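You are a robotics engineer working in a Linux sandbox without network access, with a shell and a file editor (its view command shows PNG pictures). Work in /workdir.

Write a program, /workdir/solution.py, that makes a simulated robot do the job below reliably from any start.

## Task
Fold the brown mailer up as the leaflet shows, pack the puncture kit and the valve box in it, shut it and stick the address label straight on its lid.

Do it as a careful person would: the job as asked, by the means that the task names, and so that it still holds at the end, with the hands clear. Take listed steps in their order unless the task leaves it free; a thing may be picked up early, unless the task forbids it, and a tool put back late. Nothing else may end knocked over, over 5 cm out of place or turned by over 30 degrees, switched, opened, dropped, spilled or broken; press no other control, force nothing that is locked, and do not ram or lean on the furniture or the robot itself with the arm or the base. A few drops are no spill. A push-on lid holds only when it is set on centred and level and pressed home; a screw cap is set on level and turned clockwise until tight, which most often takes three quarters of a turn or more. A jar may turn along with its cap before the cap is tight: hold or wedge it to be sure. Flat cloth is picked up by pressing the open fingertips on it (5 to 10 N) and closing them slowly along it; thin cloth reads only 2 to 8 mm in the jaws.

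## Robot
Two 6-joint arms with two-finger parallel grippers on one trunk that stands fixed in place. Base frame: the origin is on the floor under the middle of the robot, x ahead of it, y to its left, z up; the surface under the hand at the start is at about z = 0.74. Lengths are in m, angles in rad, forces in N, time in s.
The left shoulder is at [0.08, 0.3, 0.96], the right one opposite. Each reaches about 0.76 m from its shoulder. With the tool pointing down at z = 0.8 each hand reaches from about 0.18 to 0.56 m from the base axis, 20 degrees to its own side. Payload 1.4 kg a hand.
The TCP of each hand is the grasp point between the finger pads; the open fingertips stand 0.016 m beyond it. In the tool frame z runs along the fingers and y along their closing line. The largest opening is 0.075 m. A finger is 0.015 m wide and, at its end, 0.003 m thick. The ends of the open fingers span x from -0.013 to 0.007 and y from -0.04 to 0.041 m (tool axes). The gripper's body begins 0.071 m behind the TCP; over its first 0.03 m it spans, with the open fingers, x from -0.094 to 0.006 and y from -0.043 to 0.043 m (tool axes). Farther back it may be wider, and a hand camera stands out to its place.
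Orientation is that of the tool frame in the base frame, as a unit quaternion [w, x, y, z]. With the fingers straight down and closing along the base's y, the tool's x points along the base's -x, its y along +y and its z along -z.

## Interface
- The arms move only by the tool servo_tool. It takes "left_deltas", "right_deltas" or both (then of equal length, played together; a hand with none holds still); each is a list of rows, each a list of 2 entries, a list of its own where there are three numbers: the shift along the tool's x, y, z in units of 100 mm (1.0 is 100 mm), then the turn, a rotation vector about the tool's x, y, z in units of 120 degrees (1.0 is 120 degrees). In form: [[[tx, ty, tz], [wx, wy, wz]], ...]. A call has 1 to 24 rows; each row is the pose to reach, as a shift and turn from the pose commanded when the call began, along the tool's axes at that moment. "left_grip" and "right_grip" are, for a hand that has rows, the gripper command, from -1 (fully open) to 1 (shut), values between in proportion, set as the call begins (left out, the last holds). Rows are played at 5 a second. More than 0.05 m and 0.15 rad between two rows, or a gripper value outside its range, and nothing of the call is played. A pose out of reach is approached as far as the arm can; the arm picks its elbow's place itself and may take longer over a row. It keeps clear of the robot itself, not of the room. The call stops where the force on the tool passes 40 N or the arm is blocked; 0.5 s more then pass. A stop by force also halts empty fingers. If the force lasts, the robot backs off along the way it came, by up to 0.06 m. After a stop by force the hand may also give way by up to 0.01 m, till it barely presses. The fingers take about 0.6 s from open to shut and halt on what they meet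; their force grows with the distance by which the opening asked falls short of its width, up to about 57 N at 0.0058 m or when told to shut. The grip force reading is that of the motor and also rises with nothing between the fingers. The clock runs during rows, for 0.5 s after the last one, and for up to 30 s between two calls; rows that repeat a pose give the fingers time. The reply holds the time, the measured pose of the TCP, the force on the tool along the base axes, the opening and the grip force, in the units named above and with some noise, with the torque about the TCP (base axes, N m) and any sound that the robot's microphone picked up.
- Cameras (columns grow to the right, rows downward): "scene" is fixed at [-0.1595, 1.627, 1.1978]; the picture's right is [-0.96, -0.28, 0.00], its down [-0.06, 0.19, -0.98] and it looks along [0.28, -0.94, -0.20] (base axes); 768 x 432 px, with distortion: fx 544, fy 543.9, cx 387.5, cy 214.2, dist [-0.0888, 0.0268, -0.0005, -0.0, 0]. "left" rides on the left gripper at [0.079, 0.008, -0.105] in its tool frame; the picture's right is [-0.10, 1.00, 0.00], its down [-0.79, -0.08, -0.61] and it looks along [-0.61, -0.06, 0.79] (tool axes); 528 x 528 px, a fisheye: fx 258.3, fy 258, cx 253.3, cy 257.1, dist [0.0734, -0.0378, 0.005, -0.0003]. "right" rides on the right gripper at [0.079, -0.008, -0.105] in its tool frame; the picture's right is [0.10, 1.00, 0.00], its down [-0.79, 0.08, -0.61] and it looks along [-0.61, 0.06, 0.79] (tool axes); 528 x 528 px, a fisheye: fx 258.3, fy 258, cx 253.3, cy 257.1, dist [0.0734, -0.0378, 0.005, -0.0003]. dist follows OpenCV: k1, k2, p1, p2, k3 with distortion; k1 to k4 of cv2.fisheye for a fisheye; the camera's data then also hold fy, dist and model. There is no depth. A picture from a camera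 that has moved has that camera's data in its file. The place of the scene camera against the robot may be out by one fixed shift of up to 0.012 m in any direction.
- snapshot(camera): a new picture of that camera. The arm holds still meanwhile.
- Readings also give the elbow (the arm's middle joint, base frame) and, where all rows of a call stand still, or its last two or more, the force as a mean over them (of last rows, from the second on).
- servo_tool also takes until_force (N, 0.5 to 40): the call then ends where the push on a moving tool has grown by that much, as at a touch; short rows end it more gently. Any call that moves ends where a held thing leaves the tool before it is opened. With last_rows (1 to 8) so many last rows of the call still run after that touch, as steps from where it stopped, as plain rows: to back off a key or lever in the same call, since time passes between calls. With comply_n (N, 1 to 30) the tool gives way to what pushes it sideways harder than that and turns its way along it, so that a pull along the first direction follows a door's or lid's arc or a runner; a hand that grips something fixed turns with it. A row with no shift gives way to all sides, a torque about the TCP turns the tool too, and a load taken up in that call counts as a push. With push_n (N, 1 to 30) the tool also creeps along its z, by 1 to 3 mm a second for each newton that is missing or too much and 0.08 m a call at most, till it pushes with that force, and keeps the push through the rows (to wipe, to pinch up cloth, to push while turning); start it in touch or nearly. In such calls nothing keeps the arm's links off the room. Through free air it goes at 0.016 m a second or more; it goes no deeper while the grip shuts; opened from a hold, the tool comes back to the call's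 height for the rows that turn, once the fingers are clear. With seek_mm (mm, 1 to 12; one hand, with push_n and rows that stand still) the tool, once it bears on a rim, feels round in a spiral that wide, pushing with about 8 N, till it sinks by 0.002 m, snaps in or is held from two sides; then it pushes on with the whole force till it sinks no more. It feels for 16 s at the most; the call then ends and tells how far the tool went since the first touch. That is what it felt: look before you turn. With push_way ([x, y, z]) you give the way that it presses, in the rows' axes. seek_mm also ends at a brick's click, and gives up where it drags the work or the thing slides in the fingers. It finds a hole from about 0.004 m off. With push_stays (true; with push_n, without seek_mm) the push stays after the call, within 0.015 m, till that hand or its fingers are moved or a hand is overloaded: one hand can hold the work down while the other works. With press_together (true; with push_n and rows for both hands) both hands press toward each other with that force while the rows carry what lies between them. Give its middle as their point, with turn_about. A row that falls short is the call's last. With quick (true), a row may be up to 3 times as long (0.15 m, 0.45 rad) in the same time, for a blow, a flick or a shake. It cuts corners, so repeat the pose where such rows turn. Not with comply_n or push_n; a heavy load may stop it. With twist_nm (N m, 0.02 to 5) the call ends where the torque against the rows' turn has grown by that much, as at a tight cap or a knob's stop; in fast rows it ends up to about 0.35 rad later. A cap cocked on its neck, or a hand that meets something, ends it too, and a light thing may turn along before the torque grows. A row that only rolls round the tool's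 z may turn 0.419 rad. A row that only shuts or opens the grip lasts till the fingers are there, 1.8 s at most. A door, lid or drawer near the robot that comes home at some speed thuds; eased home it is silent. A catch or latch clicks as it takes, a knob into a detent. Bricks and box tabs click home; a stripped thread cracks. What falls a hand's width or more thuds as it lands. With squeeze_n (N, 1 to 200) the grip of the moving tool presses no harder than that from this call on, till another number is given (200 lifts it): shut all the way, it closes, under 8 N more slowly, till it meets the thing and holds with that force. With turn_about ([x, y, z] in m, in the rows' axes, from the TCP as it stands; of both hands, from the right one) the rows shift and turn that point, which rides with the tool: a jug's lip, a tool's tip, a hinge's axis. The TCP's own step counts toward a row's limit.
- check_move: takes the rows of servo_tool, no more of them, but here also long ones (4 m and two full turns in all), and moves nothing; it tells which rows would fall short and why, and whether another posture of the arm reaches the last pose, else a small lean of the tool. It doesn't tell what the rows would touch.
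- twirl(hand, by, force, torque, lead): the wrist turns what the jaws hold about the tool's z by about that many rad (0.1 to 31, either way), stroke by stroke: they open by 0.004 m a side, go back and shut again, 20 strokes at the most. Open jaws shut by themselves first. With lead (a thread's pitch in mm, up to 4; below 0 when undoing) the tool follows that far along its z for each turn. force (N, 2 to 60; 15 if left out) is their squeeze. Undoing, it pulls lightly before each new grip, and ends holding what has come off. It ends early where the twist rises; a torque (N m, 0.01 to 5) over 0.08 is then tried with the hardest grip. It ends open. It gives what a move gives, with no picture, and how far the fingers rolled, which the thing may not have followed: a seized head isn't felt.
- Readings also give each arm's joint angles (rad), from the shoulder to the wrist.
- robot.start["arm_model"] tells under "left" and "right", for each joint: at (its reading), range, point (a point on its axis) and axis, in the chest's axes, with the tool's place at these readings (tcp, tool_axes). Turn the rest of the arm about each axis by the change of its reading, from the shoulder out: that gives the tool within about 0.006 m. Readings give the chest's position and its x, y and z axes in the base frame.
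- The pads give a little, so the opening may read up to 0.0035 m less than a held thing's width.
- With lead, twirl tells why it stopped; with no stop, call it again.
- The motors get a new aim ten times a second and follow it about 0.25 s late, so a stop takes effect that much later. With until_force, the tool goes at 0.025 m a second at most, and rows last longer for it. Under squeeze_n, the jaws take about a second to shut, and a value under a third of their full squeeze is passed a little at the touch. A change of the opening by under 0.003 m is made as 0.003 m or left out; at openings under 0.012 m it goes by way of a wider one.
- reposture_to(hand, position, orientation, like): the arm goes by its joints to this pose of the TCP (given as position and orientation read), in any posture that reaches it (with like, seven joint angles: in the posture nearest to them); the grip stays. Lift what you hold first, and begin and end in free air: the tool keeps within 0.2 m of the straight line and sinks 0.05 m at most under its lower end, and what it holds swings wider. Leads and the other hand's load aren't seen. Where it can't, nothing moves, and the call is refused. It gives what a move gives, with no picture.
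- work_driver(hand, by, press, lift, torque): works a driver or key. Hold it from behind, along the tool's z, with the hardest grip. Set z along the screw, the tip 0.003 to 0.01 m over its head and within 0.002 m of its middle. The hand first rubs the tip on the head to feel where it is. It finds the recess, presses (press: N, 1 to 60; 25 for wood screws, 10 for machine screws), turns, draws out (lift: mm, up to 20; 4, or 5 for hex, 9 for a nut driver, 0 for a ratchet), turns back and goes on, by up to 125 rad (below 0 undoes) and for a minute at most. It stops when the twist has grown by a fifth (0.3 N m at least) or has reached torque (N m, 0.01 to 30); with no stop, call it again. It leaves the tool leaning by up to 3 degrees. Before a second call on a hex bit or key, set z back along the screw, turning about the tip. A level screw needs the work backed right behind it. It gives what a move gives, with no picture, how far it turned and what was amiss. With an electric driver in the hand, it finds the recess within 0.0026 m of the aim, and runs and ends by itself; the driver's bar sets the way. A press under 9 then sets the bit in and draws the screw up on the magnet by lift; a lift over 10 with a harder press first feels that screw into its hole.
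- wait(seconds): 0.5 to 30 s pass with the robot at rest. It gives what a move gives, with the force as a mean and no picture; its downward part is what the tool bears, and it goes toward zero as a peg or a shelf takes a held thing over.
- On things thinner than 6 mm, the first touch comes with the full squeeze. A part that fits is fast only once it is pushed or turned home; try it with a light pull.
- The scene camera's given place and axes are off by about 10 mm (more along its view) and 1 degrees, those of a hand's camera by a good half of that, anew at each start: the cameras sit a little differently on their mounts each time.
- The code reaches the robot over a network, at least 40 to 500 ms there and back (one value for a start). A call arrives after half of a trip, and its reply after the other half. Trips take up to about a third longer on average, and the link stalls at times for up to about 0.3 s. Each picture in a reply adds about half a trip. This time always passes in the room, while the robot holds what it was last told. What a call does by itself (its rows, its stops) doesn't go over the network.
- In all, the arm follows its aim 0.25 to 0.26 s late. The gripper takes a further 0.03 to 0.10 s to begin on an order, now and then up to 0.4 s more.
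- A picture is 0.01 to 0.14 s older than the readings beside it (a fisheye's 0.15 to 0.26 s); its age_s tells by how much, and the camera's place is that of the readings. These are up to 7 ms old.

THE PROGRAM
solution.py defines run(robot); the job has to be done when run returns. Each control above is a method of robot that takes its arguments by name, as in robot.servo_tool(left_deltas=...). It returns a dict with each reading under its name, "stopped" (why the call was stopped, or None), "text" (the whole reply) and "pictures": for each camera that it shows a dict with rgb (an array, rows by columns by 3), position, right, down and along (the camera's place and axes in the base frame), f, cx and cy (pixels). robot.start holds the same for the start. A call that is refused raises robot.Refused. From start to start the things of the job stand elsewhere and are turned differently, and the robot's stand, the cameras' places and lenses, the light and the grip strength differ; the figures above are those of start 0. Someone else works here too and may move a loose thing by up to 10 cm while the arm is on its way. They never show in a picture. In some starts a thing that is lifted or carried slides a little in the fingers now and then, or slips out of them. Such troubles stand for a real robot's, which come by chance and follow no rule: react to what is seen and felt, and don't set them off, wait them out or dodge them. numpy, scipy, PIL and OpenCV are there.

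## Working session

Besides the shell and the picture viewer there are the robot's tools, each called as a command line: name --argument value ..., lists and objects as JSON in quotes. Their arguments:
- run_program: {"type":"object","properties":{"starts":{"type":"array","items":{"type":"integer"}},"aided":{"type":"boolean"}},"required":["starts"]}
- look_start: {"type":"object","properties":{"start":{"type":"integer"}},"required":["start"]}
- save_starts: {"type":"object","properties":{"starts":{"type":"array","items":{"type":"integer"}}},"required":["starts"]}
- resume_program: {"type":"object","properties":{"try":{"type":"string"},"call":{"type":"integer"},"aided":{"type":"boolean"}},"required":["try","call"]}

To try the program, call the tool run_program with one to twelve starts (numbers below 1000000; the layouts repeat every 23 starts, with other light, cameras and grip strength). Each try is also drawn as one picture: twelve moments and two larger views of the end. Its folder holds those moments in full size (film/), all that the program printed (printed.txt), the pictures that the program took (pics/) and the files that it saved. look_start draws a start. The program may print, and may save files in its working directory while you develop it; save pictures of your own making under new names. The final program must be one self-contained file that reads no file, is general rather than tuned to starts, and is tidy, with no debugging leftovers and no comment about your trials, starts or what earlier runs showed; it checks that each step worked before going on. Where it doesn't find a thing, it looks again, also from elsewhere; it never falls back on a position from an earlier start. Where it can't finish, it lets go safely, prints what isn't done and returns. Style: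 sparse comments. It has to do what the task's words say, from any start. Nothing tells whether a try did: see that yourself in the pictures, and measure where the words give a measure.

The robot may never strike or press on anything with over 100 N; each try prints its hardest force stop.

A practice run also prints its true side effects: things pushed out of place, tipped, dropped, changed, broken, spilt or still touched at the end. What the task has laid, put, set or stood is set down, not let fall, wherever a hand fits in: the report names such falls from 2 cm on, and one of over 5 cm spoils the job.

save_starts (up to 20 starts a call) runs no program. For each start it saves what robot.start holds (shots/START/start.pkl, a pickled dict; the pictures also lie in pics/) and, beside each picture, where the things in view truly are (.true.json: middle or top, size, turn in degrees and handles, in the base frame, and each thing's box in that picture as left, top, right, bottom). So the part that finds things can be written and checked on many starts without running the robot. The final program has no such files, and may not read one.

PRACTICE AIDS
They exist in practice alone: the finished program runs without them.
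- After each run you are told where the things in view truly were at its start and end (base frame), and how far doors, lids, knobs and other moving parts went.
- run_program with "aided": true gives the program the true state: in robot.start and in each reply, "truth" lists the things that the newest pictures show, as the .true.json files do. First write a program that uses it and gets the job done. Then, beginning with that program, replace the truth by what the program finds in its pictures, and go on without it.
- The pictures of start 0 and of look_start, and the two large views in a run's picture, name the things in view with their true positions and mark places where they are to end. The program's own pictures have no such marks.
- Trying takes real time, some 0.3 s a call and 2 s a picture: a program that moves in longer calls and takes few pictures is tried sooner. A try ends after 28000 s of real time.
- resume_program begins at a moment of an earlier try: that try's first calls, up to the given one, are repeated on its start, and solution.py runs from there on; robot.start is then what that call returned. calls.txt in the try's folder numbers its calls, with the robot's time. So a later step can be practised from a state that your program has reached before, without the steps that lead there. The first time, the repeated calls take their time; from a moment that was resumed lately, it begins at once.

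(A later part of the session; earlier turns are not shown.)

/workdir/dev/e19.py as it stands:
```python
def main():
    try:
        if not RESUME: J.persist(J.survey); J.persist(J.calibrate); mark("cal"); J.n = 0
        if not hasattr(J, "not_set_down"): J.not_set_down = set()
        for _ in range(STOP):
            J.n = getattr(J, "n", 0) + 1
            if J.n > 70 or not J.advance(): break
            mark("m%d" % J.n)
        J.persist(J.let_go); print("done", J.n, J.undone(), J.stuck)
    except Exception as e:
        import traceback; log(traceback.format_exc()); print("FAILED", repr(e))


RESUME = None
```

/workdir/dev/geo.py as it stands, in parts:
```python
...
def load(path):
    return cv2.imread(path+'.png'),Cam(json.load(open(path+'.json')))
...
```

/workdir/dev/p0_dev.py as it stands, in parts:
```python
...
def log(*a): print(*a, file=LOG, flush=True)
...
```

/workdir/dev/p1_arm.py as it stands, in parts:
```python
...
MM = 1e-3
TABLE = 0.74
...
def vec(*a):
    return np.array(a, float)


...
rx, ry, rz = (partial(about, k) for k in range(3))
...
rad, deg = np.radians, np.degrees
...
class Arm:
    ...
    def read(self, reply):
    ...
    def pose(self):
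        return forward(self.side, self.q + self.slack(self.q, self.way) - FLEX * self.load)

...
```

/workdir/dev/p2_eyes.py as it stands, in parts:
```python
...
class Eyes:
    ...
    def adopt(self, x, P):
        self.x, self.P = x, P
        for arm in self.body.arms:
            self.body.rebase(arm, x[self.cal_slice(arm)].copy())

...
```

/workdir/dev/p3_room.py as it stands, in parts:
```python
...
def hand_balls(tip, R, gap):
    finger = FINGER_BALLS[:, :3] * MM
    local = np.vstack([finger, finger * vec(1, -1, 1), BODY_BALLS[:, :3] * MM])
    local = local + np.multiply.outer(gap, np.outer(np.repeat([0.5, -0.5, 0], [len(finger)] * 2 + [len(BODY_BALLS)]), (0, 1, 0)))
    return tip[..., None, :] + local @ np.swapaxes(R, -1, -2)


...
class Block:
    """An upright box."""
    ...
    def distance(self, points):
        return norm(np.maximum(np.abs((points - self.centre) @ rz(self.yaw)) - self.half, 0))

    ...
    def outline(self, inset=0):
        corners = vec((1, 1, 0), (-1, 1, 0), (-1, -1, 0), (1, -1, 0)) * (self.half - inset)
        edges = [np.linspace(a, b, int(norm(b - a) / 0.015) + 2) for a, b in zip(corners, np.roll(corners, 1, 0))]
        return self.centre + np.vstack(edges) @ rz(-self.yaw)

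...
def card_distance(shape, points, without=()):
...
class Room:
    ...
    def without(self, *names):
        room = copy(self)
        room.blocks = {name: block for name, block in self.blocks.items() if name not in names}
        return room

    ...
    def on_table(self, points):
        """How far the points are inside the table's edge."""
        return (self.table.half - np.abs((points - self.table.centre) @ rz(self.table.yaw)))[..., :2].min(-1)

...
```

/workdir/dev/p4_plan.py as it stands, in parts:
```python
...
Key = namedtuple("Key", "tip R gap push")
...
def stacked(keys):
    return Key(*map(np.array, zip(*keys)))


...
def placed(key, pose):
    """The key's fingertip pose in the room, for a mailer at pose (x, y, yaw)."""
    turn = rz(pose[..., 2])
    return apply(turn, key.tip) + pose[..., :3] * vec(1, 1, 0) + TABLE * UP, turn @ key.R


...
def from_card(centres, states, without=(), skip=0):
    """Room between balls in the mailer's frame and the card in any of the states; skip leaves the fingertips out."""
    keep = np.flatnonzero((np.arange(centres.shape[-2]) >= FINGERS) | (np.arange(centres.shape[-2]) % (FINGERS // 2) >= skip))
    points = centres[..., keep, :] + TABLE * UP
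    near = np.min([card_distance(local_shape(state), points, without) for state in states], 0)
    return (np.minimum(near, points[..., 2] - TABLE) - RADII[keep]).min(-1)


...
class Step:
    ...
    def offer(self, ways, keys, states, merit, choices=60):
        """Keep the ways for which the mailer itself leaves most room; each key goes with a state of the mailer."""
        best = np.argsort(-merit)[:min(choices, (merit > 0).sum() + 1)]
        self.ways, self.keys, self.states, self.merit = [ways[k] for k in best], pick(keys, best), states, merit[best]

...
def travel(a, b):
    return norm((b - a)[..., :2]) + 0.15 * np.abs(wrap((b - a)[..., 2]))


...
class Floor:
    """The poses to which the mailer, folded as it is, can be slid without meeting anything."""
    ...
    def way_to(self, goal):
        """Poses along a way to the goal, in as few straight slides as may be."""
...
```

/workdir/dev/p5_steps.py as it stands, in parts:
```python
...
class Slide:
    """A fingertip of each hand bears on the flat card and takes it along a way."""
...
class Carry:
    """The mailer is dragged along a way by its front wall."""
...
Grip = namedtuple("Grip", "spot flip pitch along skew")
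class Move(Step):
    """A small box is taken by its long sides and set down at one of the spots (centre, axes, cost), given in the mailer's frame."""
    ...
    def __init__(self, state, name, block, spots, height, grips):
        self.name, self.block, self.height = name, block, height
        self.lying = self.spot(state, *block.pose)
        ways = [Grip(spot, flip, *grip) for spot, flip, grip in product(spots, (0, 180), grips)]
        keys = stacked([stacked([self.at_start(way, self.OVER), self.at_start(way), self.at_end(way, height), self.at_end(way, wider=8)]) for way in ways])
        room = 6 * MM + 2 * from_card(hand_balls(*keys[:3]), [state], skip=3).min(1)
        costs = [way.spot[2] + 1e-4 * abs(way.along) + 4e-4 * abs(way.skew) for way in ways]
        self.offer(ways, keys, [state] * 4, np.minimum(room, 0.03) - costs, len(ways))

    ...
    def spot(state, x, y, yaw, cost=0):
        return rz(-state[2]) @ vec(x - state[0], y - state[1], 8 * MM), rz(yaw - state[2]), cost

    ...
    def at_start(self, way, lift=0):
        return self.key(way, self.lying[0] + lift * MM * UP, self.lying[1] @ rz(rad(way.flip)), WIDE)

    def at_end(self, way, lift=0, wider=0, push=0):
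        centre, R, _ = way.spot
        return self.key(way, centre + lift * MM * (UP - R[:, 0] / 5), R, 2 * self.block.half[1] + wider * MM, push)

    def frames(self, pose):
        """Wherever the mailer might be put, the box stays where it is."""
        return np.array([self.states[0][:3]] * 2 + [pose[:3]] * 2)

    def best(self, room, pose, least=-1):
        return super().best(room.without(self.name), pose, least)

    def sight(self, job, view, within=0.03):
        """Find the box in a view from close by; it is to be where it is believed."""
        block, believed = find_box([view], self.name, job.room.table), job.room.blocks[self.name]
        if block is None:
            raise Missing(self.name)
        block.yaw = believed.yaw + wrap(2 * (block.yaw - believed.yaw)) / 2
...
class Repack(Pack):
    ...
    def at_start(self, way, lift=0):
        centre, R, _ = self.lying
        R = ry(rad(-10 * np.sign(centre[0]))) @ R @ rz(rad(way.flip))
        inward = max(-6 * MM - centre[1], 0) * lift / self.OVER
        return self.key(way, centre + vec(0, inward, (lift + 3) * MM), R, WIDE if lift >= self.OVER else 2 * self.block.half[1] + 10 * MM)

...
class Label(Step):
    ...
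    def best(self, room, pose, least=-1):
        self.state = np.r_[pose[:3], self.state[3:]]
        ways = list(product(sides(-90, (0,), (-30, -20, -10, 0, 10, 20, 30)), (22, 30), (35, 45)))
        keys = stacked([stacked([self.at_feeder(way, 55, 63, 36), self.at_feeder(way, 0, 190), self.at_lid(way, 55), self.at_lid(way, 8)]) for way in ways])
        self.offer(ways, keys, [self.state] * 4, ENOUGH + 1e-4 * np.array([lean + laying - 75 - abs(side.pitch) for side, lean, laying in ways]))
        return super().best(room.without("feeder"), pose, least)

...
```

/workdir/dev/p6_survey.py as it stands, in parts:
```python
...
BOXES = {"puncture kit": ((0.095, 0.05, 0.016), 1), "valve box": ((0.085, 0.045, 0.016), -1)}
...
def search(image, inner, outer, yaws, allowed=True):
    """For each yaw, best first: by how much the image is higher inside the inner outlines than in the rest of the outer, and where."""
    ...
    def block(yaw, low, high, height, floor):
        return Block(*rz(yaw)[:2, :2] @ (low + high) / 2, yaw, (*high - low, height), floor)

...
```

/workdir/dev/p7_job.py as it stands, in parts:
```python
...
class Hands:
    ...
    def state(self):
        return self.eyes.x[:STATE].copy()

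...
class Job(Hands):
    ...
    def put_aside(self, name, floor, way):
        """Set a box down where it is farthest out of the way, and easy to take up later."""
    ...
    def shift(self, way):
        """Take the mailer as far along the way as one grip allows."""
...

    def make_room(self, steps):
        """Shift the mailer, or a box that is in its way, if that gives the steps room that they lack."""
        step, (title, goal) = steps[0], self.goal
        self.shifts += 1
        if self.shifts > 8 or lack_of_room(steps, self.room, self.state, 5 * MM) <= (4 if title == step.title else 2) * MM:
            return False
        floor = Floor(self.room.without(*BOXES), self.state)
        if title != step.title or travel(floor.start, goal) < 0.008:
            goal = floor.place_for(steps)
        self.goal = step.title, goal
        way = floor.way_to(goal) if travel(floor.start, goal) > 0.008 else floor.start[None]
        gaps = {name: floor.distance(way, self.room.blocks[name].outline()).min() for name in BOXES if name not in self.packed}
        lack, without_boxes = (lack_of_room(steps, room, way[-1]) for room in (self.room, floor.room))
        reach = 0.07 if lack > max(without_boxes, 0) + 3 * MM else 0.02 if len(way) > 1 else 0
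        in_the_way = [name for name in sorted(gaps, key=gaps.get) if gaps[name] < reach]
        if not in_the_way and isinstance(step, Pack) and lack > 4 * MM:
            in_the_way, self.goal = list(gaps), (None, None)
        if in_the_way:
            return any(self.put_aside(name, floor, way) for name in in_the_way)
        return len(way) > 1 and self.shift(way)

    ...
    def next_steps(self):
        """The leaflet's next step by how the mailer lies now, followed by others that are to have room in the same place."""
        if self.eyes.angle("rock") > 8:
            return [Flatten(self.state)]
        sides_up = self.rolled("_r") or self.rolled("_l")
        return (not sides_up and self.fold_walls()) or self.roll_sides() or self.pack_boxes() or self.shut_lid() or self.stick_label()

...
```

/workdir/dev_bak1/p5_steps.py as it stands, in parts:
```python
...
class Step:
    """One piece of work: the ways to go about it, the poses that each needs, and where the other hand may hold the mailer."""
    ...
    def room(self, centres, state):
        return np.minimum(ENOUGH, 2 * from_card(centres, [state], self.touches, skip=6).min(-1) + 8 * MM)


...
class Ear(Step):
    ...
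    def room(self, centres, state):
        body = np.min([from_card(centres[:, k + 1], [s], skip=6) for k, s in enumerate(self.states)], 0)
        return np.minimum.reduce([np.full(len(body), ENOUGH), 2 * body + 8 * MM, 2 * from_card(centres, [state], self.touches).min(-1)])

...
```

View /workdir/runs/102_start135/film.png

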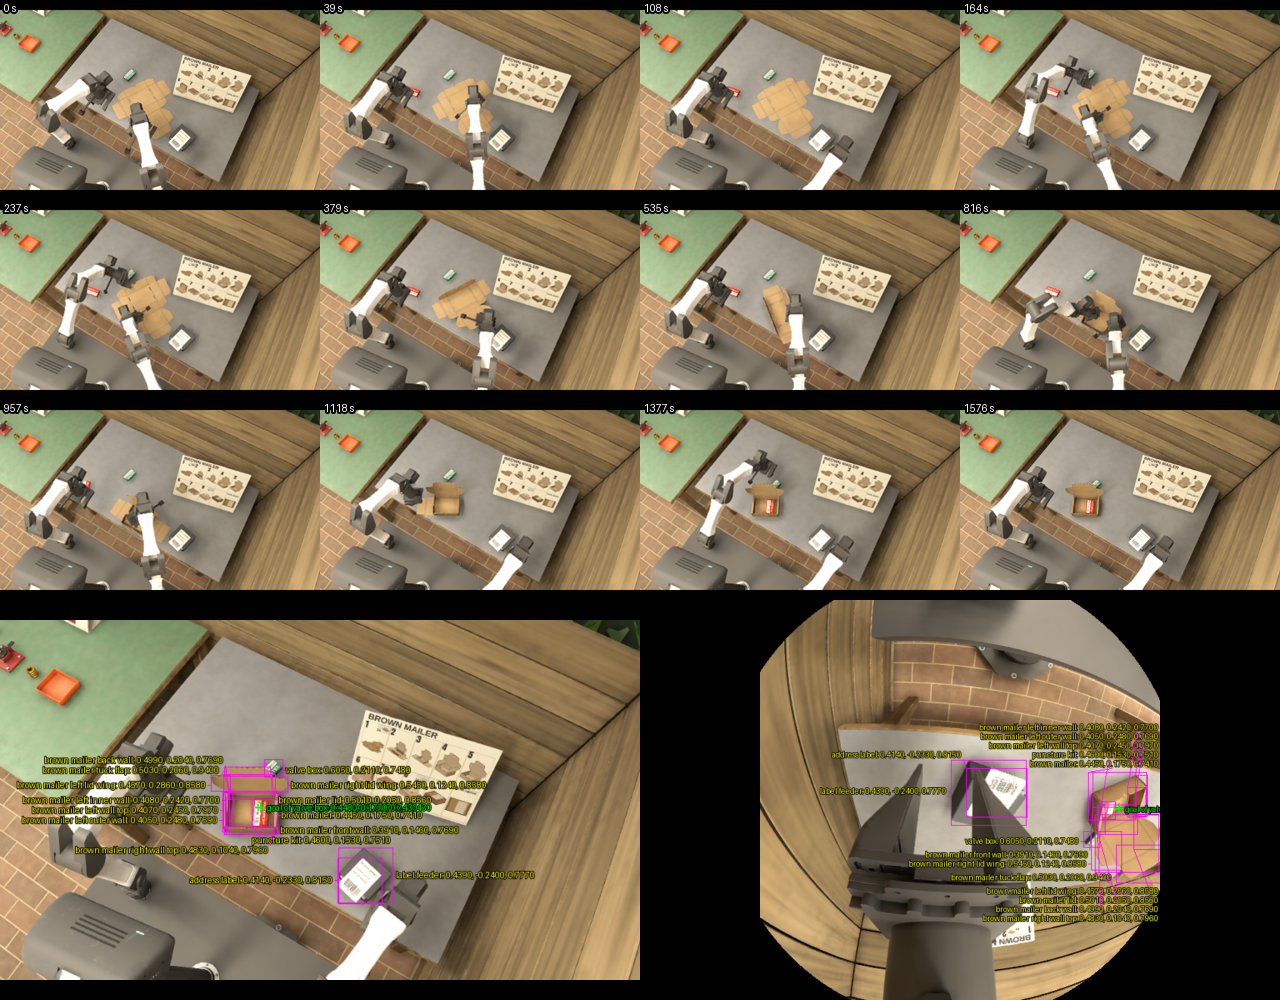

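```bash
cd /workdir && ls dev tmp/*.py | tr '\n' ' '; echo; cat dev/off.py 2>/dev/null || cat tmp/off.py; ls shots | head -30 | tr '\n' ' '; sed -n 1,60p dev/p4_plan.py; sed -n 100,190p dev/p5_steps.py; nproc; ls runs/101_start139 | head -20
```

```text
tmp/c1.py tmp/c2.py tmp/c3.py tmp/c4.py tmp/c5.py tmp/c6.py tmp/d3.py tmp/d4.py tmp/d5.py tmp/e.py tmp/e1.py tmp/e2.py tmp/e3.py tmp/e4.py tmp/e5.py tmp/ed.py tmp/ends.py tmp/feas.py tmp/feas2.py tmp/feas_b.py tmp/final_089.py tmp/final_093.py tmp/final_102.py tmp/g1.py tmp/g2.py tmp/g3.py tmp/inside.py tmp/judge.py tmp/keep.py tmp/last.py tmp/mt.py tmp/mt2.py tmp/t1.py tmp/t10.py tmp/t11.py tmp/t2.py tmp/t20.py tmp/t21.py tmp/t3.py tmp/t30.py tmp/t31.py tmp/t32.py tmp/t33.py tmp/t34.py tmp/t35.py tmp/t36.py tmp/t37.py tmp/t38.py tmp/t39.py tmp/t4.py tmp/t40.py tmp/t41.py tmp/t42.py tmp/t43.py tmp/t44.py tmp/t45.py tmp/t46.py tmp/t47.py tmp/t48.py tmp/t49.py tmp/t5.py tmp/t6.py tmp/t7.py tmp/t8.py tmp/t9.py tmp/v1.py tmp/v2.py tmp/v3.py  dev: build.sh cl.sh dry.py e15.py e16.py e17.py e18.py e19.py e20.py e21.py e22.py e23.py ev.sh final.sh final_main.py fitarm.py fitcol.py geo.py lay.py lg.sh meas.py off.py old p0_dev.py p1_arm.py p2_eyes.py p3_room.py p4_plan.py p5_steps.py p6_survey.py p7_job.py pics.py show.py vis0.py vt.py vw.py x_common.py 
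# offline helpers: load solution as module with a fake robot
import pickle,sys,os,json,glob,time,types
os.chdir('/workdir/tmp')
S=types.ModuleType('S'); sys.modules['S']=S
exec(compile(open('/workdir/solution.py').read(),'solution.py','exec'),S.__dict__)
np=S.np
S.log=print
def truth(n):
    T={}
    for f in glob.glob(f'/workdir/shots/{n}/**/*.true.json',recursive=True):
        d=json.load(open(f))
        for t in (d if isinstance(d,list) else d['things']): T[t['name']]=t
    return T
def job(n,true=True):
    r=types.SimpleNamespace(start=pickle.load(open(f'/workdir/shots/{n}/start.pkl','rb')))
    J=S.Job(r); T=truth(n)
    if true:
        t=T['address label']; T['label feeder']=dict(centre=np.array(t['centre'])+S.rz(np.radians(t['yaw']))@[0,0.026,0],yaw=t['yaw'])
        t=T['brown mailer']; J.eyes.moved(0.003,1,(t['centre'][0],t['centre'][1],np.radians(t['yaw'])))
        for name,key,size in (("feeder","label feeder",(0.125,0.125,0.08)),("kit","puncture kit",(0.095,0.05,0.016)),("valves","valve box",(0.085,0.045,0.016))):
            if key in T: J.room.blocks[name]=S.Block(*T[key]['centre'][:2],np.radians(T[key]['yaw']),size)
    return J,T
def why(J,arm,keys,st):
    q=S.inverse(arm.side,*S.placed(keys,st)); c=S.balls(arm.side,q,keys.gap)
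    out={'lee':round(float(S.leeway(q).min()),2)}
    for n,d in [('shelf',S.SHELF.distance(c)-0.012),('table',np.where(np.arange(c.shape[-2])>=S.FINGERS,c[...,2]-S.TABLE,1))]+[(n,b.distance(c)) for n,b in J.room.blocks.items()]:
        d=d-S.RADII; i=np.unravel_index(d.argmin(),d.shape); 
        if d.min()<0.03: out[n]=(round(d.min()*1e3),tuple(map(int,i)))
    return out
def ckpt(run,name):
    import io
    class U(pickle.Unpickler):
        def find_class(s,m,n): return getattr(S,n) if hasattr(S,n) and not m.startswith('numpy') else super().find_class(m,n)
    c,J,T,l=U(open(glob.glob(f'/workdir/runs/{run:03d}_*/{name}.pkl')[0],'rb')).load()
    S.J,S.B,S.E=J,J.body,J.eyes; S.TRUTH.update(T)
    return J
def load(f):
    class U(pickle.Unpickler):
        def find_class(s,m,n): return getattr(S,n) if hasattr(S,n) and not m.startswith('numpy') else super().find_class(m,n)
    return U(open(f,'rb')).load()
def wake(v):
    v.rgb=v.rgb.astype(np.float32)
    if not hasattr(v,'clear'): v.clear=np.ones((528,528),np.uint8); v.blot(v.arms[0],v.arms[1]+0.0005)
    return v
def survey(n):
    views,J,T=load(glob.glob(f'/workdir/runs/*_start{n}/survey.pkl')[-1])
    S.J,S.B,S.E=J,J.body,J.eyes; S.TRUTH.clear(); S.TRUTH.update(T)
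    return [wake(v) for v in views],J,T
0 1 10 11 12 13 14 15 16 17 18 19 2 3 4 5 6 7 8 9 

# ---------------------------------------------------------------- choosing how to do a step

# A fingertip pose in the mailer's frame, with the jaws' gap and the force to exert.
Key = namedtuple("Key", "tip R gap push")
Plan = namedtuple("Plan", "score step arm way seat")
TILTS = np.array([tool(*a) for a in product(range(0, 360, 30), (-20, 0, 20, 40), (-45, -30, -15, 0, 15, 30, 45))])
TURNS = np.arccos(np.clip((np.einsum("aij,bij->ab", TILTS, TILTS) - 1) / 2, -1, 1))
ENOUGH = 0.02


def stacked(keys):
    return Key(*map(np.array, zip(*keys)))


def pick(keys, index):
    return Key(*(a[index] for a in keys))


def placed(key, pose):
    """The key's fingertip pose in the room, for a mailer at pose (x, y, yaw)."""
    turn = rz(pose[..., 2])
    return apply(turn, key.tip) + pose[..., :3] * vec(1, 1, 0) + TABLE * UP, turn @ key.R


def stylus(point, R, push=(0, 0, 0)):
    """The shut fingers with their lowest corner at point (mm)."""
    corner = -6 * np.tanh(20 * R[..., 2:, 0]) * R[..., 0]
    return Key((np.asarray(point) - corner) * MM, R, 0.0, wrench(push))


def bent(state, **angles):
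    state = state.copy()
    for name, angle in angles.items():
        state[2 + INDEX[name]] = rad(angle)
    return state


def local_shape(state):
    return Shape(np.r_[0, 0, 0, state[3:]])


def from_card(centres, states, without=(), skip=0):
    """Room between balls in the mailer's frame and the card in any of the states; skip leaves the fingertips out."""
    keep = np.flatnonzero((np.arange(centres.shape[-2]) >= FINGERS) | (np.arange(centres.shape[-2]) % (FINGERS // 2) >= skip))
    points = centres[..., keep, :] + TABLE * UP
    near = np.min([card_distance(local_shape(state), points, without) for state in states], 0)
    return (np.minimum(near, points[..., 2] - TABLE) - RADII[keep]).min(-1)


def ease_at(room, arm, keys, pose):
    """The room that an arm has at the keys, and the balls that it fills, and the same with its links where they are commanded to."""
    q = inverse(arm.side, *placed(keys, pose))
    told = q + joint_loads(arm.side, q, keys.push @ rz(-pose[..., 2])) * (1 / STIFFNESS + FLEX)
    centres, as_told = balls(arm.side, q, keys.gap), balls(arm.side, told, keys.gap)
    ease = np.minimum.reduce([0.1 * leeway(q), leeway(q), 0.1 * leeway(told) + 0.01, room.free(centres),
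                              (SHELF.distance(as_told) - SHELF_MARGIN - RADII).min(-1)])
    return ease, centres, np.where(LINK[:, None], as_told, centres)

def handle(states, force=0):
    """The front wall is held a little short of upright, or a side's top would come down on it."""
    return Pinch(states, "front", [(x, -88) for x in (-45, -25, 0, 25, 45)], force, "front", 86.5)


def on_side_wall(states):
    return Press(states, list(product((-81, 81), (-35, 0, 35))), 14, TOP, TILTS[np.abs(TILTS[:, 0, 0]) < 0.5])


class Slide:
    """A fingertip of each hand bears on the flat card and takes it along a way."""
    POINTS = {"base": [(x, y) for x in (-62, 62) for y in (-42, 42)], "back": [(-45, 90), (45, 90)],
              "lid": [(x, y) for x in (-50, 50) for y in (150, 212)],
              "outer_l": [(-115, -35), (-115, 35)], "outer_r": [(115, -35), (115, 35)]}
    LEANS = np.array([tool(*a) for a in product(range(-90, 91, 30), (-15, 0, 20, 35), (-25, 0, 25))])

    def __init__(self, room, state, poses):
        self.poses = poses
        flat = [name for name in self.POINTS if (np.abs(state[3:-1][MOVES_WITH[INDEX[name]][1:]]) < rad(10)).all()]
        points = vec(*[(*point, CARD) for name in flat for point in self.POINTS[name]])
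        if state[2 + INDEX["lid"]] > rad(60):
            points = vec(*product((-68, 68), (-46, 46), [TOP]))
        some, found = poses[np.linspace(0, len(poses) - 1, 5).astype(int)], []
        for arm in room.body.arms:
            keys = self.keys(arm, points[:, None, None], self.LEANS[:, None], some)
            ease, _, centres = ease_at(room, arm, keys, some)
            ease = np.minimum(ease, 2 * room.on_table(centres[..., 0, :])).min(-1)
            ease = np.minimum(ease, 0.03) - 0.03 * (1 + self.LEANS[:, 2, 2])
            k = np.repeat(np.arange(len(points)), 12), np.argsort(-ease, 1)[:, :12].ravel()
            card = 2 * from_card(hand_balls(keys.tip[k], keys.R[k], 0.0), [state], skip=3).min(-1) + 4 * MM
            found.append((points[k[0]], self.LEANS[k[1]], np.minimum(ease[k], card), centres[k]))
        left, right = found
        lever = norm(left[0][:, None] - right[0]) * MM
        score = np.minimum(np.minimum.outer(left[2], right[2]), (lever - 0.13) / 2)
        for j in np.argsort(-score.max(0)):
            score[:, j] = np.min([score[:, j]] + [apart(left[3][:, k], right[3][j, k]) for k in range(len(some))], 0)
        best = np.unravel_index(room.swayed(score).argmax(), score.shape)
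        self.score, self.seats = score[best], [(hand[0][k], hand[1][k]) for hand, k in zip(found, best)]

    @staticmethod
    def keys(arm, point, lean, poses):
        """The hand keeps its bearing to the arm while the card turns under it."""
        reach = placed(Key(point * MM, DOWN, 0, 0), poses)[0] - foot(arm.side)
        return stylus(point, rz(np.arctan2(reach[..., 1], reach[..., 0]) - poses[..., 2]) @ lean, -9 * UP)

    def do(self, job):
        arms = job.body.arms
        # The hand that reaches farther across goes first.
        order = sorted(zip(arms, self.seats), key=lambda pair: pair[0].side * placed(self.keys(pair[0], *pair[1], job.state[:3]), job.state)[0][1])
        job.park(order[1][0])
        for arm, seat in order:
            key = self.keys(arm, *seat, job.state[:3])
            job.approach(arm, slack(key)._replace(tip=key.tip + 10 * MM * UP))
        poses = self.poses + np.linspace(1, 0, len(self.poses))[:, None] * wrap(job.state[:3] - self.poses[0])
        tracks = {arm: placed(self.keys(arm, *seat, poses), poses) for arm, seat in zip(arms, self.seats)}

        def both(rows, lift, press, drag, speed):
            job.body.play({arm: [(tips[k] + lift * UP, R[k], wrench(drag * unit(np.gradient(tips, axis=0))[k] - press * UP)) for k in rows]
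                           for arm, (tips, R) in tracks.items()}, speed)

        both([0], 0, 0, 0, 0.02)
        both([0], 0, 9, 0, 0.02)
        job.eyes.moved(8 * MM, 4, poses[-1])
        both(range(len(poses)), 0, 9, 4, 0.06)
        both([-1], 0, 0, 0, 0.03)
        both([-1], 0.02, 0, 0, 0.04)


class Carry:
    """The mailer is dragged along a way by its front wall."""

    def __init__(self, room, state, poses):
        self.poses, self.hold, self.score = poses, handle([state]), -np.inf
        some = poses[np.linspace(0, len(poses) - 1, 7).astype(int)]
        for arm in room.body.arms:
            ease = np.min([self.hold.ease(room, arm, self.hold.keys, pose)[0].min(1) for pose in some], 0)
            ease = np.minimum(np.minimum(ease, self.hold.merit), 0.03) - 1e-4 * np.abs([way[0][0] for way in self.hold.ways])
            if ease.max() > self.score:
                self.score, self.arm, self.way = ease.max(), arm, self.hold.ways[ease.argmax()]

    def do(self, job):
        job.park(job.room.other(self.arm))
        self.hold.grip(job, self.arm, self.way)
        poses = self.poses + np.linspace(1, 0, len(self.poses))[:, None] * wrap(job.state[:3] - self.poses[0])
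        key = self.hold.at(self.way, job.state, lift=5)
        job.eyes.moved(4 * MM, 3, poses[-1])
        job.body.play({self.arm: list(zip(*placed(key, poses)))}, 0.06)
        self.hold.release(job, self.arm, self.way)


class Prise(Step):
2
cal.pkl
calls.txt
film
film.png
gauge.pkl
log.txt
m1.pkl
m10.pkl
m11.pkl
m12.pkl
m13.pkl
m14.pkl
m15.pkl
m16.pkl
m17.pkl
m18.pkl
m19.pkl
m2.pkl
m20.pkl
m21.pkl
```

```bash
cd /workdir && sed -n '/^class Block/,/def trace/p;/^class Room/,/def go/p' dev/p3_room.py; cat dev/final_main.py; ls -t tmp/*.py | head -8
```

```text
class Block:
    """An upright box."""

    def __init__(self, x, y, yaw, size, floor=TABLE):
        self.centre, self.yaw, self.half = vec(x, y, floor + size[2] / 2), yaw, vec(*size) / 2

    def distance(self, points):
        return norm(np.maximum(np.abs((points - self.centre) @ rz(self.yaw)) - self.half, 0))

    @property
    def pose(self):
        return np.r_[self.centre[:2], self.yaw]

    def silhouette(self, eye):
        """Points on the outline as seen from eye, in the block's axes, and the way that each edge runs."""
        facing = (eye - self.centre) @ rz(self.yaw) * vec([1], [-1]) > self.half
        points, ways = [], []
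        for k, a, b in product(range(3), (0, 1), (0, 1)):
            i, j = (k + 1) % 3, (k + 2) % 3
            if facing[a, i] != facing[b, j]:
                for t in np.linspace(-0.85, 0.85, int(self.half[k] / (2 * MM))):
                    points.append(np.roll((t, 1 - 2 * a, 1 - 2 * b), k) * self.half)
                    ways.append(np.eye(3)[k])
        return np.array(points), np.array(ways)

    def trace(self, view, image, least, reaches=(26, 16, 10, 6, 4, 3), height_sd=1.5 * MM, from_y=-1):
class Room:
    """What the arms must stay clear of, and ways round it."""
    # By what share chance may sway the choice among plans, so that one that has failed isn't made again.
    whim, chance = 0, np.random.default_rng(0)
    # A pose of the mailer at which the next step keeps failing.
    shunned = None

    def __init__(self, body, eyes):
        self.body, self.eyes = body, eyes
        self.blocks = {}
        self.table = Block(0.5, 0, 0, (0.7, 1, 0))

    def without(self, *names):
        room = copy(self)
        room.blocks = {name: block for name, block in self.blocks.items() if name not in names}
        return room

    def swayed(self, scores):
        return scores - np.maximum(scores, 0) * self.whim * self.chance.random(np.shape(scores))

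    def on_table(self, points):
        """How far the points are inside the table's edge."""
        return (self.table.half - np.abs((points - self.table.centre) @ rz(self.table.yaw)))[..., :2].min(-1)

    def set_off(self, view, hide=True):
        """Mark where the view has bare table behind the mailer, and what other things may hide."""
        view.backdrop = np.zeros_like(view.clear)
        cv2.fillPoly(view.backdrop, [np.int32(view.project(self.table.outline(0.015)))], 1)
        for name, block in [("shelf", SHELF), *self.blocks.items()]:
            view.paint(view.clear if hide and name in ("shelf", "feeder") else view.backdrop, block.frame())
        return view

    def other(self, arm):
        return self.body.arms[arm.side > 0]

    def standing(self, arm):
        return balls(arm.side, np.array([inverse(arm.side, *pose) for pose in (arm.aim, arm.command)]), arm.gap)

    def free(self, centres):
        """Room between the balls and everything but the mailer, the other arm and, for fingers, the table."""
        room = SHELF.distance(centres) - SHELF_MARGIN
        room[..., FINGERS:] = np.minimum(room, centres[..., 2] - TABLE)[..., FINGERS:]
        room[..., 0] = np.minimum(room[..., 0], self.on_table(centres[..., 0, :]) + 0.02 + 10 * np.maximum(centres[..., 0, 2] - TABLE - 8 * MM, 0))
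        for block in self.blocks.values():
            room = np.minimum(room, block.distance(centres))
        return (room - RADII).min(-1)

    def clearance(self, arm, q, gap):
        centres, shapes = balls(arm.side, q, gap), self.eyes.shapes
        near = np.min([centres[..., 2] - TABLE] + [card_distance(shape, centres) for shape in shapes], 0) - RADII
        room = [near.min(-1), self.free(centres), apart(centres, self.standing(self.other(arm)))]
        if arm.cargo is not None:
            tip, R = forward(arm.side, q)
            points = tip[..., None, :] + arm.cargo @ np.swapaxes(R, -1, -2)
            room += [card_distance(shapes[0], points).min(-1)] + [block.distance(points).min(-1) for block in self.blocks.values()]
        return np.min(room, 0)

    def home(self, arm):
        return vec(0.27, 0.34 * arm.side, 0.97), DOWN

    def way_out(self, arm, q, gap):
        """Joint angles, a short step apart, that lead from a tight place toward free air."""
        first, way = forward(arm.side, q)[0], [q]
        for _ in range(14):
            tip, R = forward(arm.side, way[-1])
            tips = tip + 0.01 * unit(self.chance.normal(size=(150, 3)))
            q = inverse(arm.side, tips, Rotation.from_rotvec(self.chance.normal(0, 0.04, (150, 3))).as_matrix() @ R)
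            way.append(q[np.argmax(np.minimum(self.clearance(arm, q, gap), 0.3 * leeway(q)) + 0.15 * norm(tips - first))])
        return way[2::2]

    def route(self, arm, goal, gap, margin=0.018, detours=0):
        """Joint angles along a short way to the goal that keeps clear; it may be tight only near its ends."""
        side, poses = arm.side, [arm.aim, goal, self.home(arm)]
        for (tip, R), length in product(poses[:2], (0.03, 0.07, 0.13, 0.22)):
            back = unit((foot(side) - tip) * vec(1, 1, 0))
            for way in (UP, -R[:, 2], unit(UP + back), unit(UP - self.eyes.shape.R[0][:, 1]), unit(vec(0, side, 0.4)), unit(UP - back)):
                poses.append((tip + length * way, R))
            poses.append((tip + length * UP + 0.3 * length * back, tool(deg(np.arctan2(-back[1], -back[0])), 25)))
        nodes = np.array([inverse(side, *pose) for pose in poses])
        if detours:
            more = nodes[self.chance.integers(2, size=400)] + self.chance.normal(size=(400, 6)) * self.chance.uniform(0.05, 0.45, (400, 1))
            nodes = np.vstack([nodes, more[self.clearance(arm, more, gap) > margin][:detours], *[self.way_out(arm, q, gap) for q in nodes[:2]]])
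        nodes = np.vstack([nodes[:2], nodes[2:][leeway(nodes[2:]) > 0.03]])
        ends = balls(side, nodes[:2], gap)
        tight = self.clearance(arm, nodes[:2], gap) - 1.5 * MM
        marks = balls(side, nodes, gap)[:, [0, FINGERS - 1, FINGERS + 15, -12]]
        lengths = norm(marks[:, None] - marks[None]).max(-1) + 0.02 * norm(nodes[:, None] - nodes[None])

        def steps(i, j):
            return nodes[i] + np.linspace(0, 1, int(lengths[i, j] / 0.008) + 2)[1:, None] * (nodes[j] - nodes[i])

        def lack(i, j):
            q = steps(i, j)
            gone = norm(balls(side, q, gap)[:, None, :FINGERS] - ends[None, :, :FINGERS]).max(-1)
            needed = np.minimum(margin, (tight + 0.12 * gone).min(1))
            return max(0, (needed - self.clearance(arm, q, gap)).max())

        queue, reached = [(0, 0, False, [0])], set()
        while True:
            _, cost, checked, way = heappop(queue)
            if way[-1] in reached:
                continue
            if not checked and len(way) > 1:
                cost += 100 * lack(*way[-2:])
                heappush(queue, (cost + lengths[way[-1], 1], cost, True, way))
                continue
            if way[-1] == 1:
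                log("   route", way, "cost %.2f" % cost, "tight", tight * 1e3, "DETOUR" * bool(detours))  # DEV
                legs = list(zip(way, way[1:]))
                short = max(lack(*leg) for leg in legs)
                if not detours and short > 0.006:
                    return self.route(arm, goal, gap, margin, 40)
                if short > 0.012 and tight[1] < min(tight[0], 0.04):
                    raise Snag(f"the {arm.name} hand has no clear way")
                return np.vstack([steps(*leg) for leg in legs])
            reached.add(way[-1])
            for j in set(range(len(nodes))) - reached:
                onward = cost + lengths[way[-1], j] + 0.02
                heappush(queue, (onward + lengths[j, 1], onward, False, way + [j]))

    def go(self, arm, tip, R, gap=None, speed=0.14):


def run(robot):
    job = Job(robot)
    try:
        job.persist(job.survey)
        job.persist(job.calibrate)
        for _ in range(70):
            if not job.advance():
                break
    except Exception as reason:
        print("giving up:", repr(reason))
    with suppress(GiveUp):
        job.persist(job.let_go)
    for part in job.undone():
        print("not done:", part)
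tmp/final_102.py
tmp/mt2.py
tmp/mt.py
tmp/g2.py
tmp/g3.py
tmp/g1.py
tmp/last.py
tmp/inside.py
```

```bash
cd /workdir && cat dev/build.sh && grep -n "PLAN Pack\|^== \|m[0-9]*\.pkl" runs/101_start139/log.txt | head -10; grep -n "pkl\|checkpoint\|def " dev/e19.py dev/x_common.py dev/p0_dev.py | head -30; grep -n "def moved" -A12 dev/p2_eyes.py; grep -n "def hand_balls" -A8 dev/p*.py; grep -n "^BOXES" -A2 dev/p*.py; ls runs/*/survey.pkl | sed 's/.*start//;s/\/.*//' | sort -un | tr '\n' ' '
```

```text
#!/bin/bash
# build.sh main.py [run start mark]
cd /workdir/dev
cat p1_arm.py p0_dev.py p[2-9]_*.py x_common.py $1 > ../solution.py
if [ -n "$2" ]; then f=$(ls ../runs/$(printf %03d $2)_start$3/$4.pkl); echo "RESUME = '$(base64 -w0 $f)'" >> ../solution.py; echo $f; grep -h "MARK $4 " $(dirname $f)/log.txt; fi
echo "STOP = ${STOP:-99}" >> ../solution.py
python3 -c "import ast;ast.parse(open('../solution.py').read())"
1138:PLAN Pack puncture kit 11.9 left (0, 30, 0, 0) seat 
1185:PLAN Pack valve box 24.1 left (0, 30, 0, 0) seat 
dev/e19.py:1:def main():
dev/x_common.py:4:def tilt(R): return "b", np.round(-R[:, 2], 2).tolist(), "cam", np.round(R[:, 0], 2).tolist()
dev/x_common.py:5:def describe(plan):
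dev/x_common.py:6:    def d(w):
dev/x_common.py:15:def hpl(R):
dev/x_common.py:17:def errors(job):
dev/x_common.py:21:def report(job, share, views=()):
dev/x_common.py:23:def sync(job, before, share):
dev/x_common.py:27:    pickle.dump(dict(sync=true, seen=job.state, before=before, truth=dict(TRUTH)), open("s_%04d.pkl" % CALLS[0], "wb"))
dev/x_common.py:28:def record(eyes, view, picture):
dev/x_common.py:32:                     x=eyes.x, P=eyes.P, truth=dict(TRUTH), fresh=list(FRESH), why=sys._getframe(2).f_code.co_name), open("v_%04d.pkl" % CALLS[0], "wb"))
dev/x_common.py:33:def peek(camera="scene"):
dev/x_common.py:35:def mark(name):
dev/x_common.py:42:    pickle.dump((CALLS[0], J, dict(TRUTH), dict(LASTT)), open(name + ".pkl", "wb"))
dev/x_common.py:45:def run(robot):
dev/x_common.py:51:            def find_class(s, m, n): return globals()[n] if n in globals() and not m.startswith("numpy") else super().find_class(m, n)
dev/x_common.py:58:    finally: pickle.dump(REC, open('rec.pkl', 'wb'))
dev/p0_dev.py:11:def log(*a): print(*a, file=LOG, flush=True)
dev/p0_dev.py:12:def trace(body, arms):
dev/p0_dev.py:26:def angles(r):
dev/p0_dev.py:39:    def __init__(s, robot):
dev/p0_dev.py:41:    def note(s, r):
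dev/p0_dev.py:45:    def __getattr__(s, name):
dev/p0_dev.py:46:        def call(**kw):
dev/p0_dev.py:52:def true_pose():
359:    def moved(self, shift=3 * MM, turn=2, pose=(None,) * 3):
360-        for k, sd in enumerate((shift, shift, rad(turn))):
361-            self.doubt(k, sd, pose[k])
362-
363-    def angle(self, name):
364-        return deg(self.x[2 + INDEX[name]])
365-
366-    def view(self, arm, cargo=False):
367-        """A new picture; what the hands carry is masked out unless that is to be seen."""
368-        picture = self.body.hear(self.body.robot.snapshot(camera=arm.name))["pictures"][arm.name]
369-        view = self.place(arm, View(picture, self.lens[arm].white))
370-        for holder in self.body.arms:
371-            if holder.cargo is not None and not cargo:
dev/p3_room.py:22:def hand_balls(tip, R, gap):
dev/p3_room.py-23-    finger = FINGER_BALLS[:, :3] * MM
dev/p3_room.py-24-    local = np.vstack([finger, finger * vec(1, -1, 1), BODY_BALLS[:, :3] * MM])
dev/p3_room.py-25-    local = local + np.multiply.outer(gap, np.outer(np.repeat([0.5, -0.5, 0], [len(finger)] * 2 + [len(BODY_BALLS)]), (0, 1, 0)))
dev/p3_room.py-26-    return tip[..., None, :] + local @ np.swapaxes(R, -1, -2)
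dev/p3_room.py-27-
dev/p3_room.py-28-
dev/p3_room.py-29-def balls(side, q, gap):
dev/p3_room.py-30-    """Centres of the balls that cover a hand and its forearm."""
dev/p6_survey.py:7:BOXES = {"puncture kit": ((0.095, 0.05, 0.016), 1), "valve box": ((0.085, 0.045, 0.016), -1)}
dev/p6_survey.py-8-LABEL, FEEDER = (0.076, 0.114, 0), 0.075
dev/p6_survey.py-9-
0 1 2 3 4 5 6 7 8 9 
```

```bash
cd /workdir && grep -n "MARK" runs/101_start139/log.txt | awk -F: '$1>1100 && $1<1200'
cd dev && cat p1_arm.py p0_dev.py p[2-9]_*.py x_common.py > ../tmp/old_build.py
python3 - <<'PY'
p='/workdir/dev/p5_steps.py'; s=open(p).read()
old=s[s.index("        self.name, self.block, self.height = name, block, height\n"):s.index("    @staticmethod\n    def spot(state")]
new='''        self.name, self.block, self.height, self.states = name, block, height, [state] * 4
        self.lying = self.spot(state, *block.pose)
        ways = [Grip(spot, flip, *grip) for spot, flip, grip in product(spots, (0, 180), grips)]
        keys = stacked([stacked([self.at_start(way, self.OVER), self.at_start(way), self.at_end(way, height), self.at_end(way, wider=8)]) for way in ways])
        self.choice = ways, keys

'''
s=s.replace(old,new)
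old='''    def best(self, room, pose, least=-1):
        return super().best(room.without(self.name), pose, least)
'''
new='''    def best(self, room, pose, least=-1):
        ways, keys = self.choice
        centres = (hand_balls(*placed(keys, self.frames(pose)), keys.gap) - vec(*pose[:2], TABLE)) @ rz(pose[2])
        space = 6 * MM + 2 * from_card(centres, self.states[:1], skip=3).min(1)
        costs = [way.spot[2] + 1e-4 * abs(way.along) + 4e-4 * abs(way.skew) for way in ways]
        self.offer(ways, keys, self.states, np.minimum(space, 0.03) - costs, len(ways))
        return super().best(room.without(self.name), pose, least)
'''
assert old in s
open(p,'w').write(s.replace(old,new))
p='/workdir/dev/p7_job.py'; s=open(p).read()
old='''            return any(self.put_aside(name, floor, way) for name in in_the_way)
'''
new='''            return any(self.put_aside(name, floor, way) for name in in_the_way) or self.draw_off(steps, self.room.blocks[in_the_way[0]])
'''
assert old in s
s=s.replace(old,new)
old='''    def make_room(self, steps):
'''
new='''    def draw_off(self, steps, box):
        """Take the mailer away from a box that can't be taken up so near it, unless the step can be done as things lie."""
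        floor = Floor(self.room, self.state)
        gaps = floor.distance(floor.poses, box.centre[None])
        goal = np.argmin(0.3 * floor.cost + travel(floor.poses, Step.spots[0] * vec(1, 1, rad(1))) + 5 * np.maximum(0.2 - gaps, 0))
        stuck = steps[0].best(self.room, self.state).score < 2 * MM
        return stuck and gaps[goal] > gaps[-1] + 0.02 and self.shift(floor.way_to(floor.poses[goal]))

    def make_room(self, steps):
'''
open(p,'w').write(s.replace(old,new))
PY
cat p1_arm.py p0_dev.py p[2-9]_*.py x_common.py > ../tmp/new_build.py
cat > ../tmp/dry_pack.py <<'PY'
import sys,os,pickle,types,time,copy,glob,re
os.environ['OMP_NUM_THREADS']=os.environ['OPENBLAS_NUM_THREADS']='1'
os.chdir('/workdir/tmp')
S=types.ModuleType('S'); sys.modules['S']=S
exec(compile(open(sys.argv[1]).read(),sys.argv[1],'exec'),S.__dict__)
np=S.np; S.log=lambda *a:None
class U(pickle.Unpickler):
    def find_class(s,m,n): return getattr(S,n) if hasattr(S,n) and not m.startswith('numpy') else super().find_class(m,n)
def before(start,what):
    last=None
    for l in open(f'/workdir/runs/101_start{start}/log.txt'):
        m=re.search(r'MARK (\S+)',l)
        if m: last=m.group(1)
        if l.startswith('PLAN Pack '+what): break
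    return U(open(f'/workdir/runs/101_start{start}/{last}.pkl','rb')).load()[1]
ev=[]
def moved(self,job):
    job.eyes.moved(0.001,0.5,self.poses[-1]); job.eyes.adopt(job.eyes.x,job.eyes.P); ev.append('shift%s'%np.round(self.poses[-1]*(1e3,1e3,57.3)).astype(int).tolist())
S.Carry.do=S.Slide.do=moved
def perform(self,job,arm,way,seat):
    c,R=S.placed(S.Key(*way.spot[:2],0,0),job.state)
    job.room.blocks[self.name]=S.Block(*c[:2],np.arctan2(R[1,0],R[0,0]),2*self.block.half); ev.append('aside '+self.name[:3])
S.Move.perform=perform
def go(J):
    ev.clear(); t=time.time()
    for k in range(10):
        steps=J.next_steps()
        if not J.make_room(steps): break
    return '%6.1f %4.0fs %s'%(steps[0].best(J.room,J.state).score*1e3,time.time()-t,' '.join(ev))
if __name__=='__main__':
    J=before(139,'valve'); J.eyes.moved(0.001,0.5,(0.445,0.175,np.radians(-62))); J.eyes.adopt(J.eyes.x,J.eyes.P)
    J.room.blocks['valve box']=S.Block(0.605,0.211,np.radians(169),S.BOXES['valve box'][0])
    J.room.blocks['feeder']=S.Block(0.43,-0.237,np.radians(-104),(0.125,0.148,0.08))
    print({k:b.pose.round(2) for k,b in J.room.blocks.items()},J.room.table.pose,J.room.table.half)
    print('135',go(J),flush=True)
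    rng=np.random.default_rng(int(sys.argv[2]))
    for n in range(int(sys.argv[3])):
        st=rng.choice([118,119,120,121,122,123,124,127,128,130,131,139]); name=list(S.BOXES)[n%2]
        J=before(st,name[:4]); b=J.room.blocks[name]
        for _ in range(3000):
            r,a=rng.uniform(0.1,0.22),rng.uniform(-0.3,2.2)
            nb=S.Block(*(J.state[:2]+r*np.array([np.cos(a),np.sin(a)])),rng.uniform(0,np.pi),2*b.half)
            o=nb.outline()
            if S.card_distance(J.eyes.shape,o).min()>0.015 and J.room.on_table(o).min()>0.01 and nb.centre[0]>0.22 and all(v.distance(o).min()>0.02 for k,v in J.room.blocks.items() if k!=name): break
        J.room.blocks[name]=nb
        print(st,name[:3],np.round(J.state[:3]*(1e3,1e3,57.3)).astype(int),np.round(nb.pose*(1e3,1e3,57.3)).astype(int),go(J),flush=True)
PY
cd ../tmp; (timeout 100 python3 dry_pack.py old_build.py 0 10 > o.txt 2>&1 &) ; timeout 100 python3 dry_pack.py new_build.py 0 10 > n.txt 2>&1; sleep 1; cat o.txt; echo; cat n.txt
```

```text
1137:MARK m20 549
1184:MARK m21 576
{'leaflet': array([ 0.7, -0.3, -0.1]), 'feeder': array([ 0.4, -0.2, -1.8]), 'valve box': array([0.6, 0.2, 3. ]), 'puncture kit': array([ 0.4,  0.1, -0. ])} [0.5 0.1 0. ] [0.3 0.6 0. ]
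135 -210.0    3s 

{'leaflet': array([ 0.7, -0.3, -0.1]), 'feeder': array([ 0.4, -0.2, -1.8]), 'valve box': array([0.6, 0.2, 3. ]), 'puncture kit': array([ 0.4,  0.1, -0. ])} [0.5 0.1 0. ] [0.3 0.6 0. ]
135   13.9    1s shift[420, 85, -90]
131 pun [407  49 -90] [537  23   3]   24.5    5s shift[338, 43, -90] shift[315, 41, -90] aside pun shift[495, 115, -83]
127 val [415  39 275] [336 220 109]   25.4    0s 
139 pun [417 165 -90] [342 312 147]   23.1    0s 
128 val [414 100 -96] [600 126 155]   13.1    1s shift[420, 40, -83]
118 pun [414  40 -90] [552 147 180]   24.4    1s shift[405, -20, -90]
124 val [413  41 253] [447 256 117]   26.3    0s 
131 pun [407  49 -90] [554  54 130]    8.9    1s shift[345, 70, -90]
128 val [414 100 -96] [559 175  87]   17.4    0s 
128 pun [413  97 -96] [589 216 103]   18.3    0s 
131 val [409  49 -89] [583  33 150]   19.3    1s shift[375, 40, -60]
```

```bash
cd /workdir/tmp; sleep 5; cat o.txt | tail -11; pkill -f old_build; (timeout 110 python3 dry_pack.py new_build.py 1 90 > n1.txt 2>&1 &) ; timeout 110 python3 dry_pack.py new_build.py 2 90 > n2.txt 2>&1; sleep 3; cat n1.txt n2.txt | grep -v "^{\|^135" | python3 -c "
import sys,re
L=sys.stdin.read().splitlines(); bad=[l for l in L if not re.search(r'\]\s+(-?[\d.]+)\s+\d+s',l) or float(re.search(r'\]\s+(-?[\d.]+)\s+\d+s',l).group(1))<4 or l.count('shift')+l.count('aside')>4]
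print(len(L),len(bad)); print('\n'.join(bad))"
```

```text
{'leaflet': array([ 0.7, -0.3, -0.1]), 'feeder': array([ 0.4, -0.2, -1.8]), 'valve box': array([0.6, 0.2, 3. ]), 'puncture kit': array([ 0.4,  0.1, -0. ])} [0.5 0.1 0. ] [0.3 0.6 0. ]
135 -210.0    3s 
101 7
131 val [409  49 -89] [595   5  80]  -19.9    8s shift[330, 40, -90]
124 pun [412  40 253] [581   3  77]  -20.0   32s aside val aside val aside val aside val aside val aside val aside val aside val
127 val [415  39 275] [597  56  69]  -20.0    9s shift[330, 40, 270]
139 val [417 165 -90] [626 102  66]  -20.0    9s shift[360, 55, -90]
118 val [416  42 -90] [599 113  51]  -19.4    9s shift[330, 40, -90]
139 pun [417 165 -90] [604 114  53]  -20.1   27s aside val aside val aside val aside val aside val aside val aside val
118 pun [414  40 -90] [591  78  46]  -22.7   34s aside val aside val aside val aside val aside val aside val aside val aside val
```

```bash
cd /workdir/tmp; cat > dry_real.py <<'PY'
from dry_pack import *
import json
L={}
for n in range(20):
    for f in glob.glob(f'/workdir/shots/{n}/**/*.true.json',recursive=True):
        d=json.load(open(f))
        for t in (d if isinstance(d,list) else d['things']):
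            if t['name'] in S.BOXES: L[n,t['name']]=(*t['centre'][:2],t['yaw'])
L.update({(20,'puncture kit'):(.422,.439,-80),(20,'valve box'):(.656,.286,169),(21,'puncture kit'):(.411,.36,-64),(21,'valve box'):(.555,.275,130),(22,'puncture kit'):(.437,.483,143),(22,'valve box'):(.552,.429,-120)})
rng=np.random.default_rng(int(sys.argv[2]))
print('{',[(k[0],np.round(v,2).tolist()) for k,v in L.items() if v[0]>0.5])
for rep in range(int(sys.argv[3])):
  for (n,name),(x,y,yaw) in L.items():
    st=rng.choice([118,119,120,121,122,123,124,127,128,130,131,139])
    J=before(st,name[:4]); b=J.room.blocks[name]; J.room.table=S.Block(0.48,0.05,0,(0.68,1.1,0))
    if name=='puncture kit': J.packed['valve box']=-29; J.room.blocks.pop('valve box')
    for _ in range(300):
        r,a=rng.uniform(0.05,0.1),rng.uniform(0,6.28)
        nb=S.Block(x+r*np.cos(a),y+r*np.sin(a),np.radians(yaw),2*b.half); o=nb.outline()
        if S.card_distance(J.eyes.shape,o).min()>0.015 and J.room.on_table(o).min()>0.01: break
    J.room.blocks[name]=nb
    print(n,name[:3],np.round(J.state[:3]*(1e3,1e3,57.3)).astype(int),np.round(nb.pose*(1e3,1e3,57.3)).astype(int),go(J),flush=True)
PY
(timeout 70 python3 dry_real.py new_build.py 1 3 > n1.txt 2>&1 &) ; timeout 70 python3 dry_real.py new_build.py 2 3 > n2.txt 2>&1; sleep 1; head -1 n1.txt; cat > bad.py <<'PY'
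import sys,re
L=[l for l in sys.stdin.read().splitlines() if l[0]!='{']; bad=[l for l in L if not re.search(r'\]\s+(-?[\d.]+)\s+\d+s',l) or float(re.search(r'\]\s+(-?[\d.]+)\s+\d+s',l).group(1))<4 or l.count('shift')+l.count('aside')>4]
print(len(L),len(bad)); print('\n'.join(bad))
PY
cat n1.txt n2.txt | python3 bad.py; grep -h "SNAG Moved" -B1 ../runs/101_*/log.txt ../runs/099_*/log.txt | grep sight
```

```text
{ [(2, [0.53, 0.4, -53.0]), (9, [0.61, 0.39, 19.0]), (11, [0.52, 0.36, -148.0]), (15, [0.5, 0.3, 96.0]), (20, [0.66, 0.29, 169.0]), (21, [0.56, 0.28, 130.0]), (22, [0.55, 0.43, -120.0])]
149 2
20 val [415  39 275] [722 321 169]  -20.0    5s 
20 val [416  42 -90] [724 238 169]  -19.4    4s 
  sight valve box [48.9 67.9  3. ]
  sight puncture kit [  1.   -0.3 -17.9]
  sight puncture kit [ -2.8   5.3 -14.5]
  sight valve box [-10.7  27.3 -89.7]
  sight valve box [-12.1 -27.6 -88.6]
  sight puncture kit [-1.8 -2.8 20.9]
  sight puncture kit [-0.8 -8.7 16.5]
  sight valve box [ 50.1 -64.9  -1.5]
  sight puncture kit [ -3.    5.5 -19.2]
  sight valve box [-67.1 -30.1   1.8]
```

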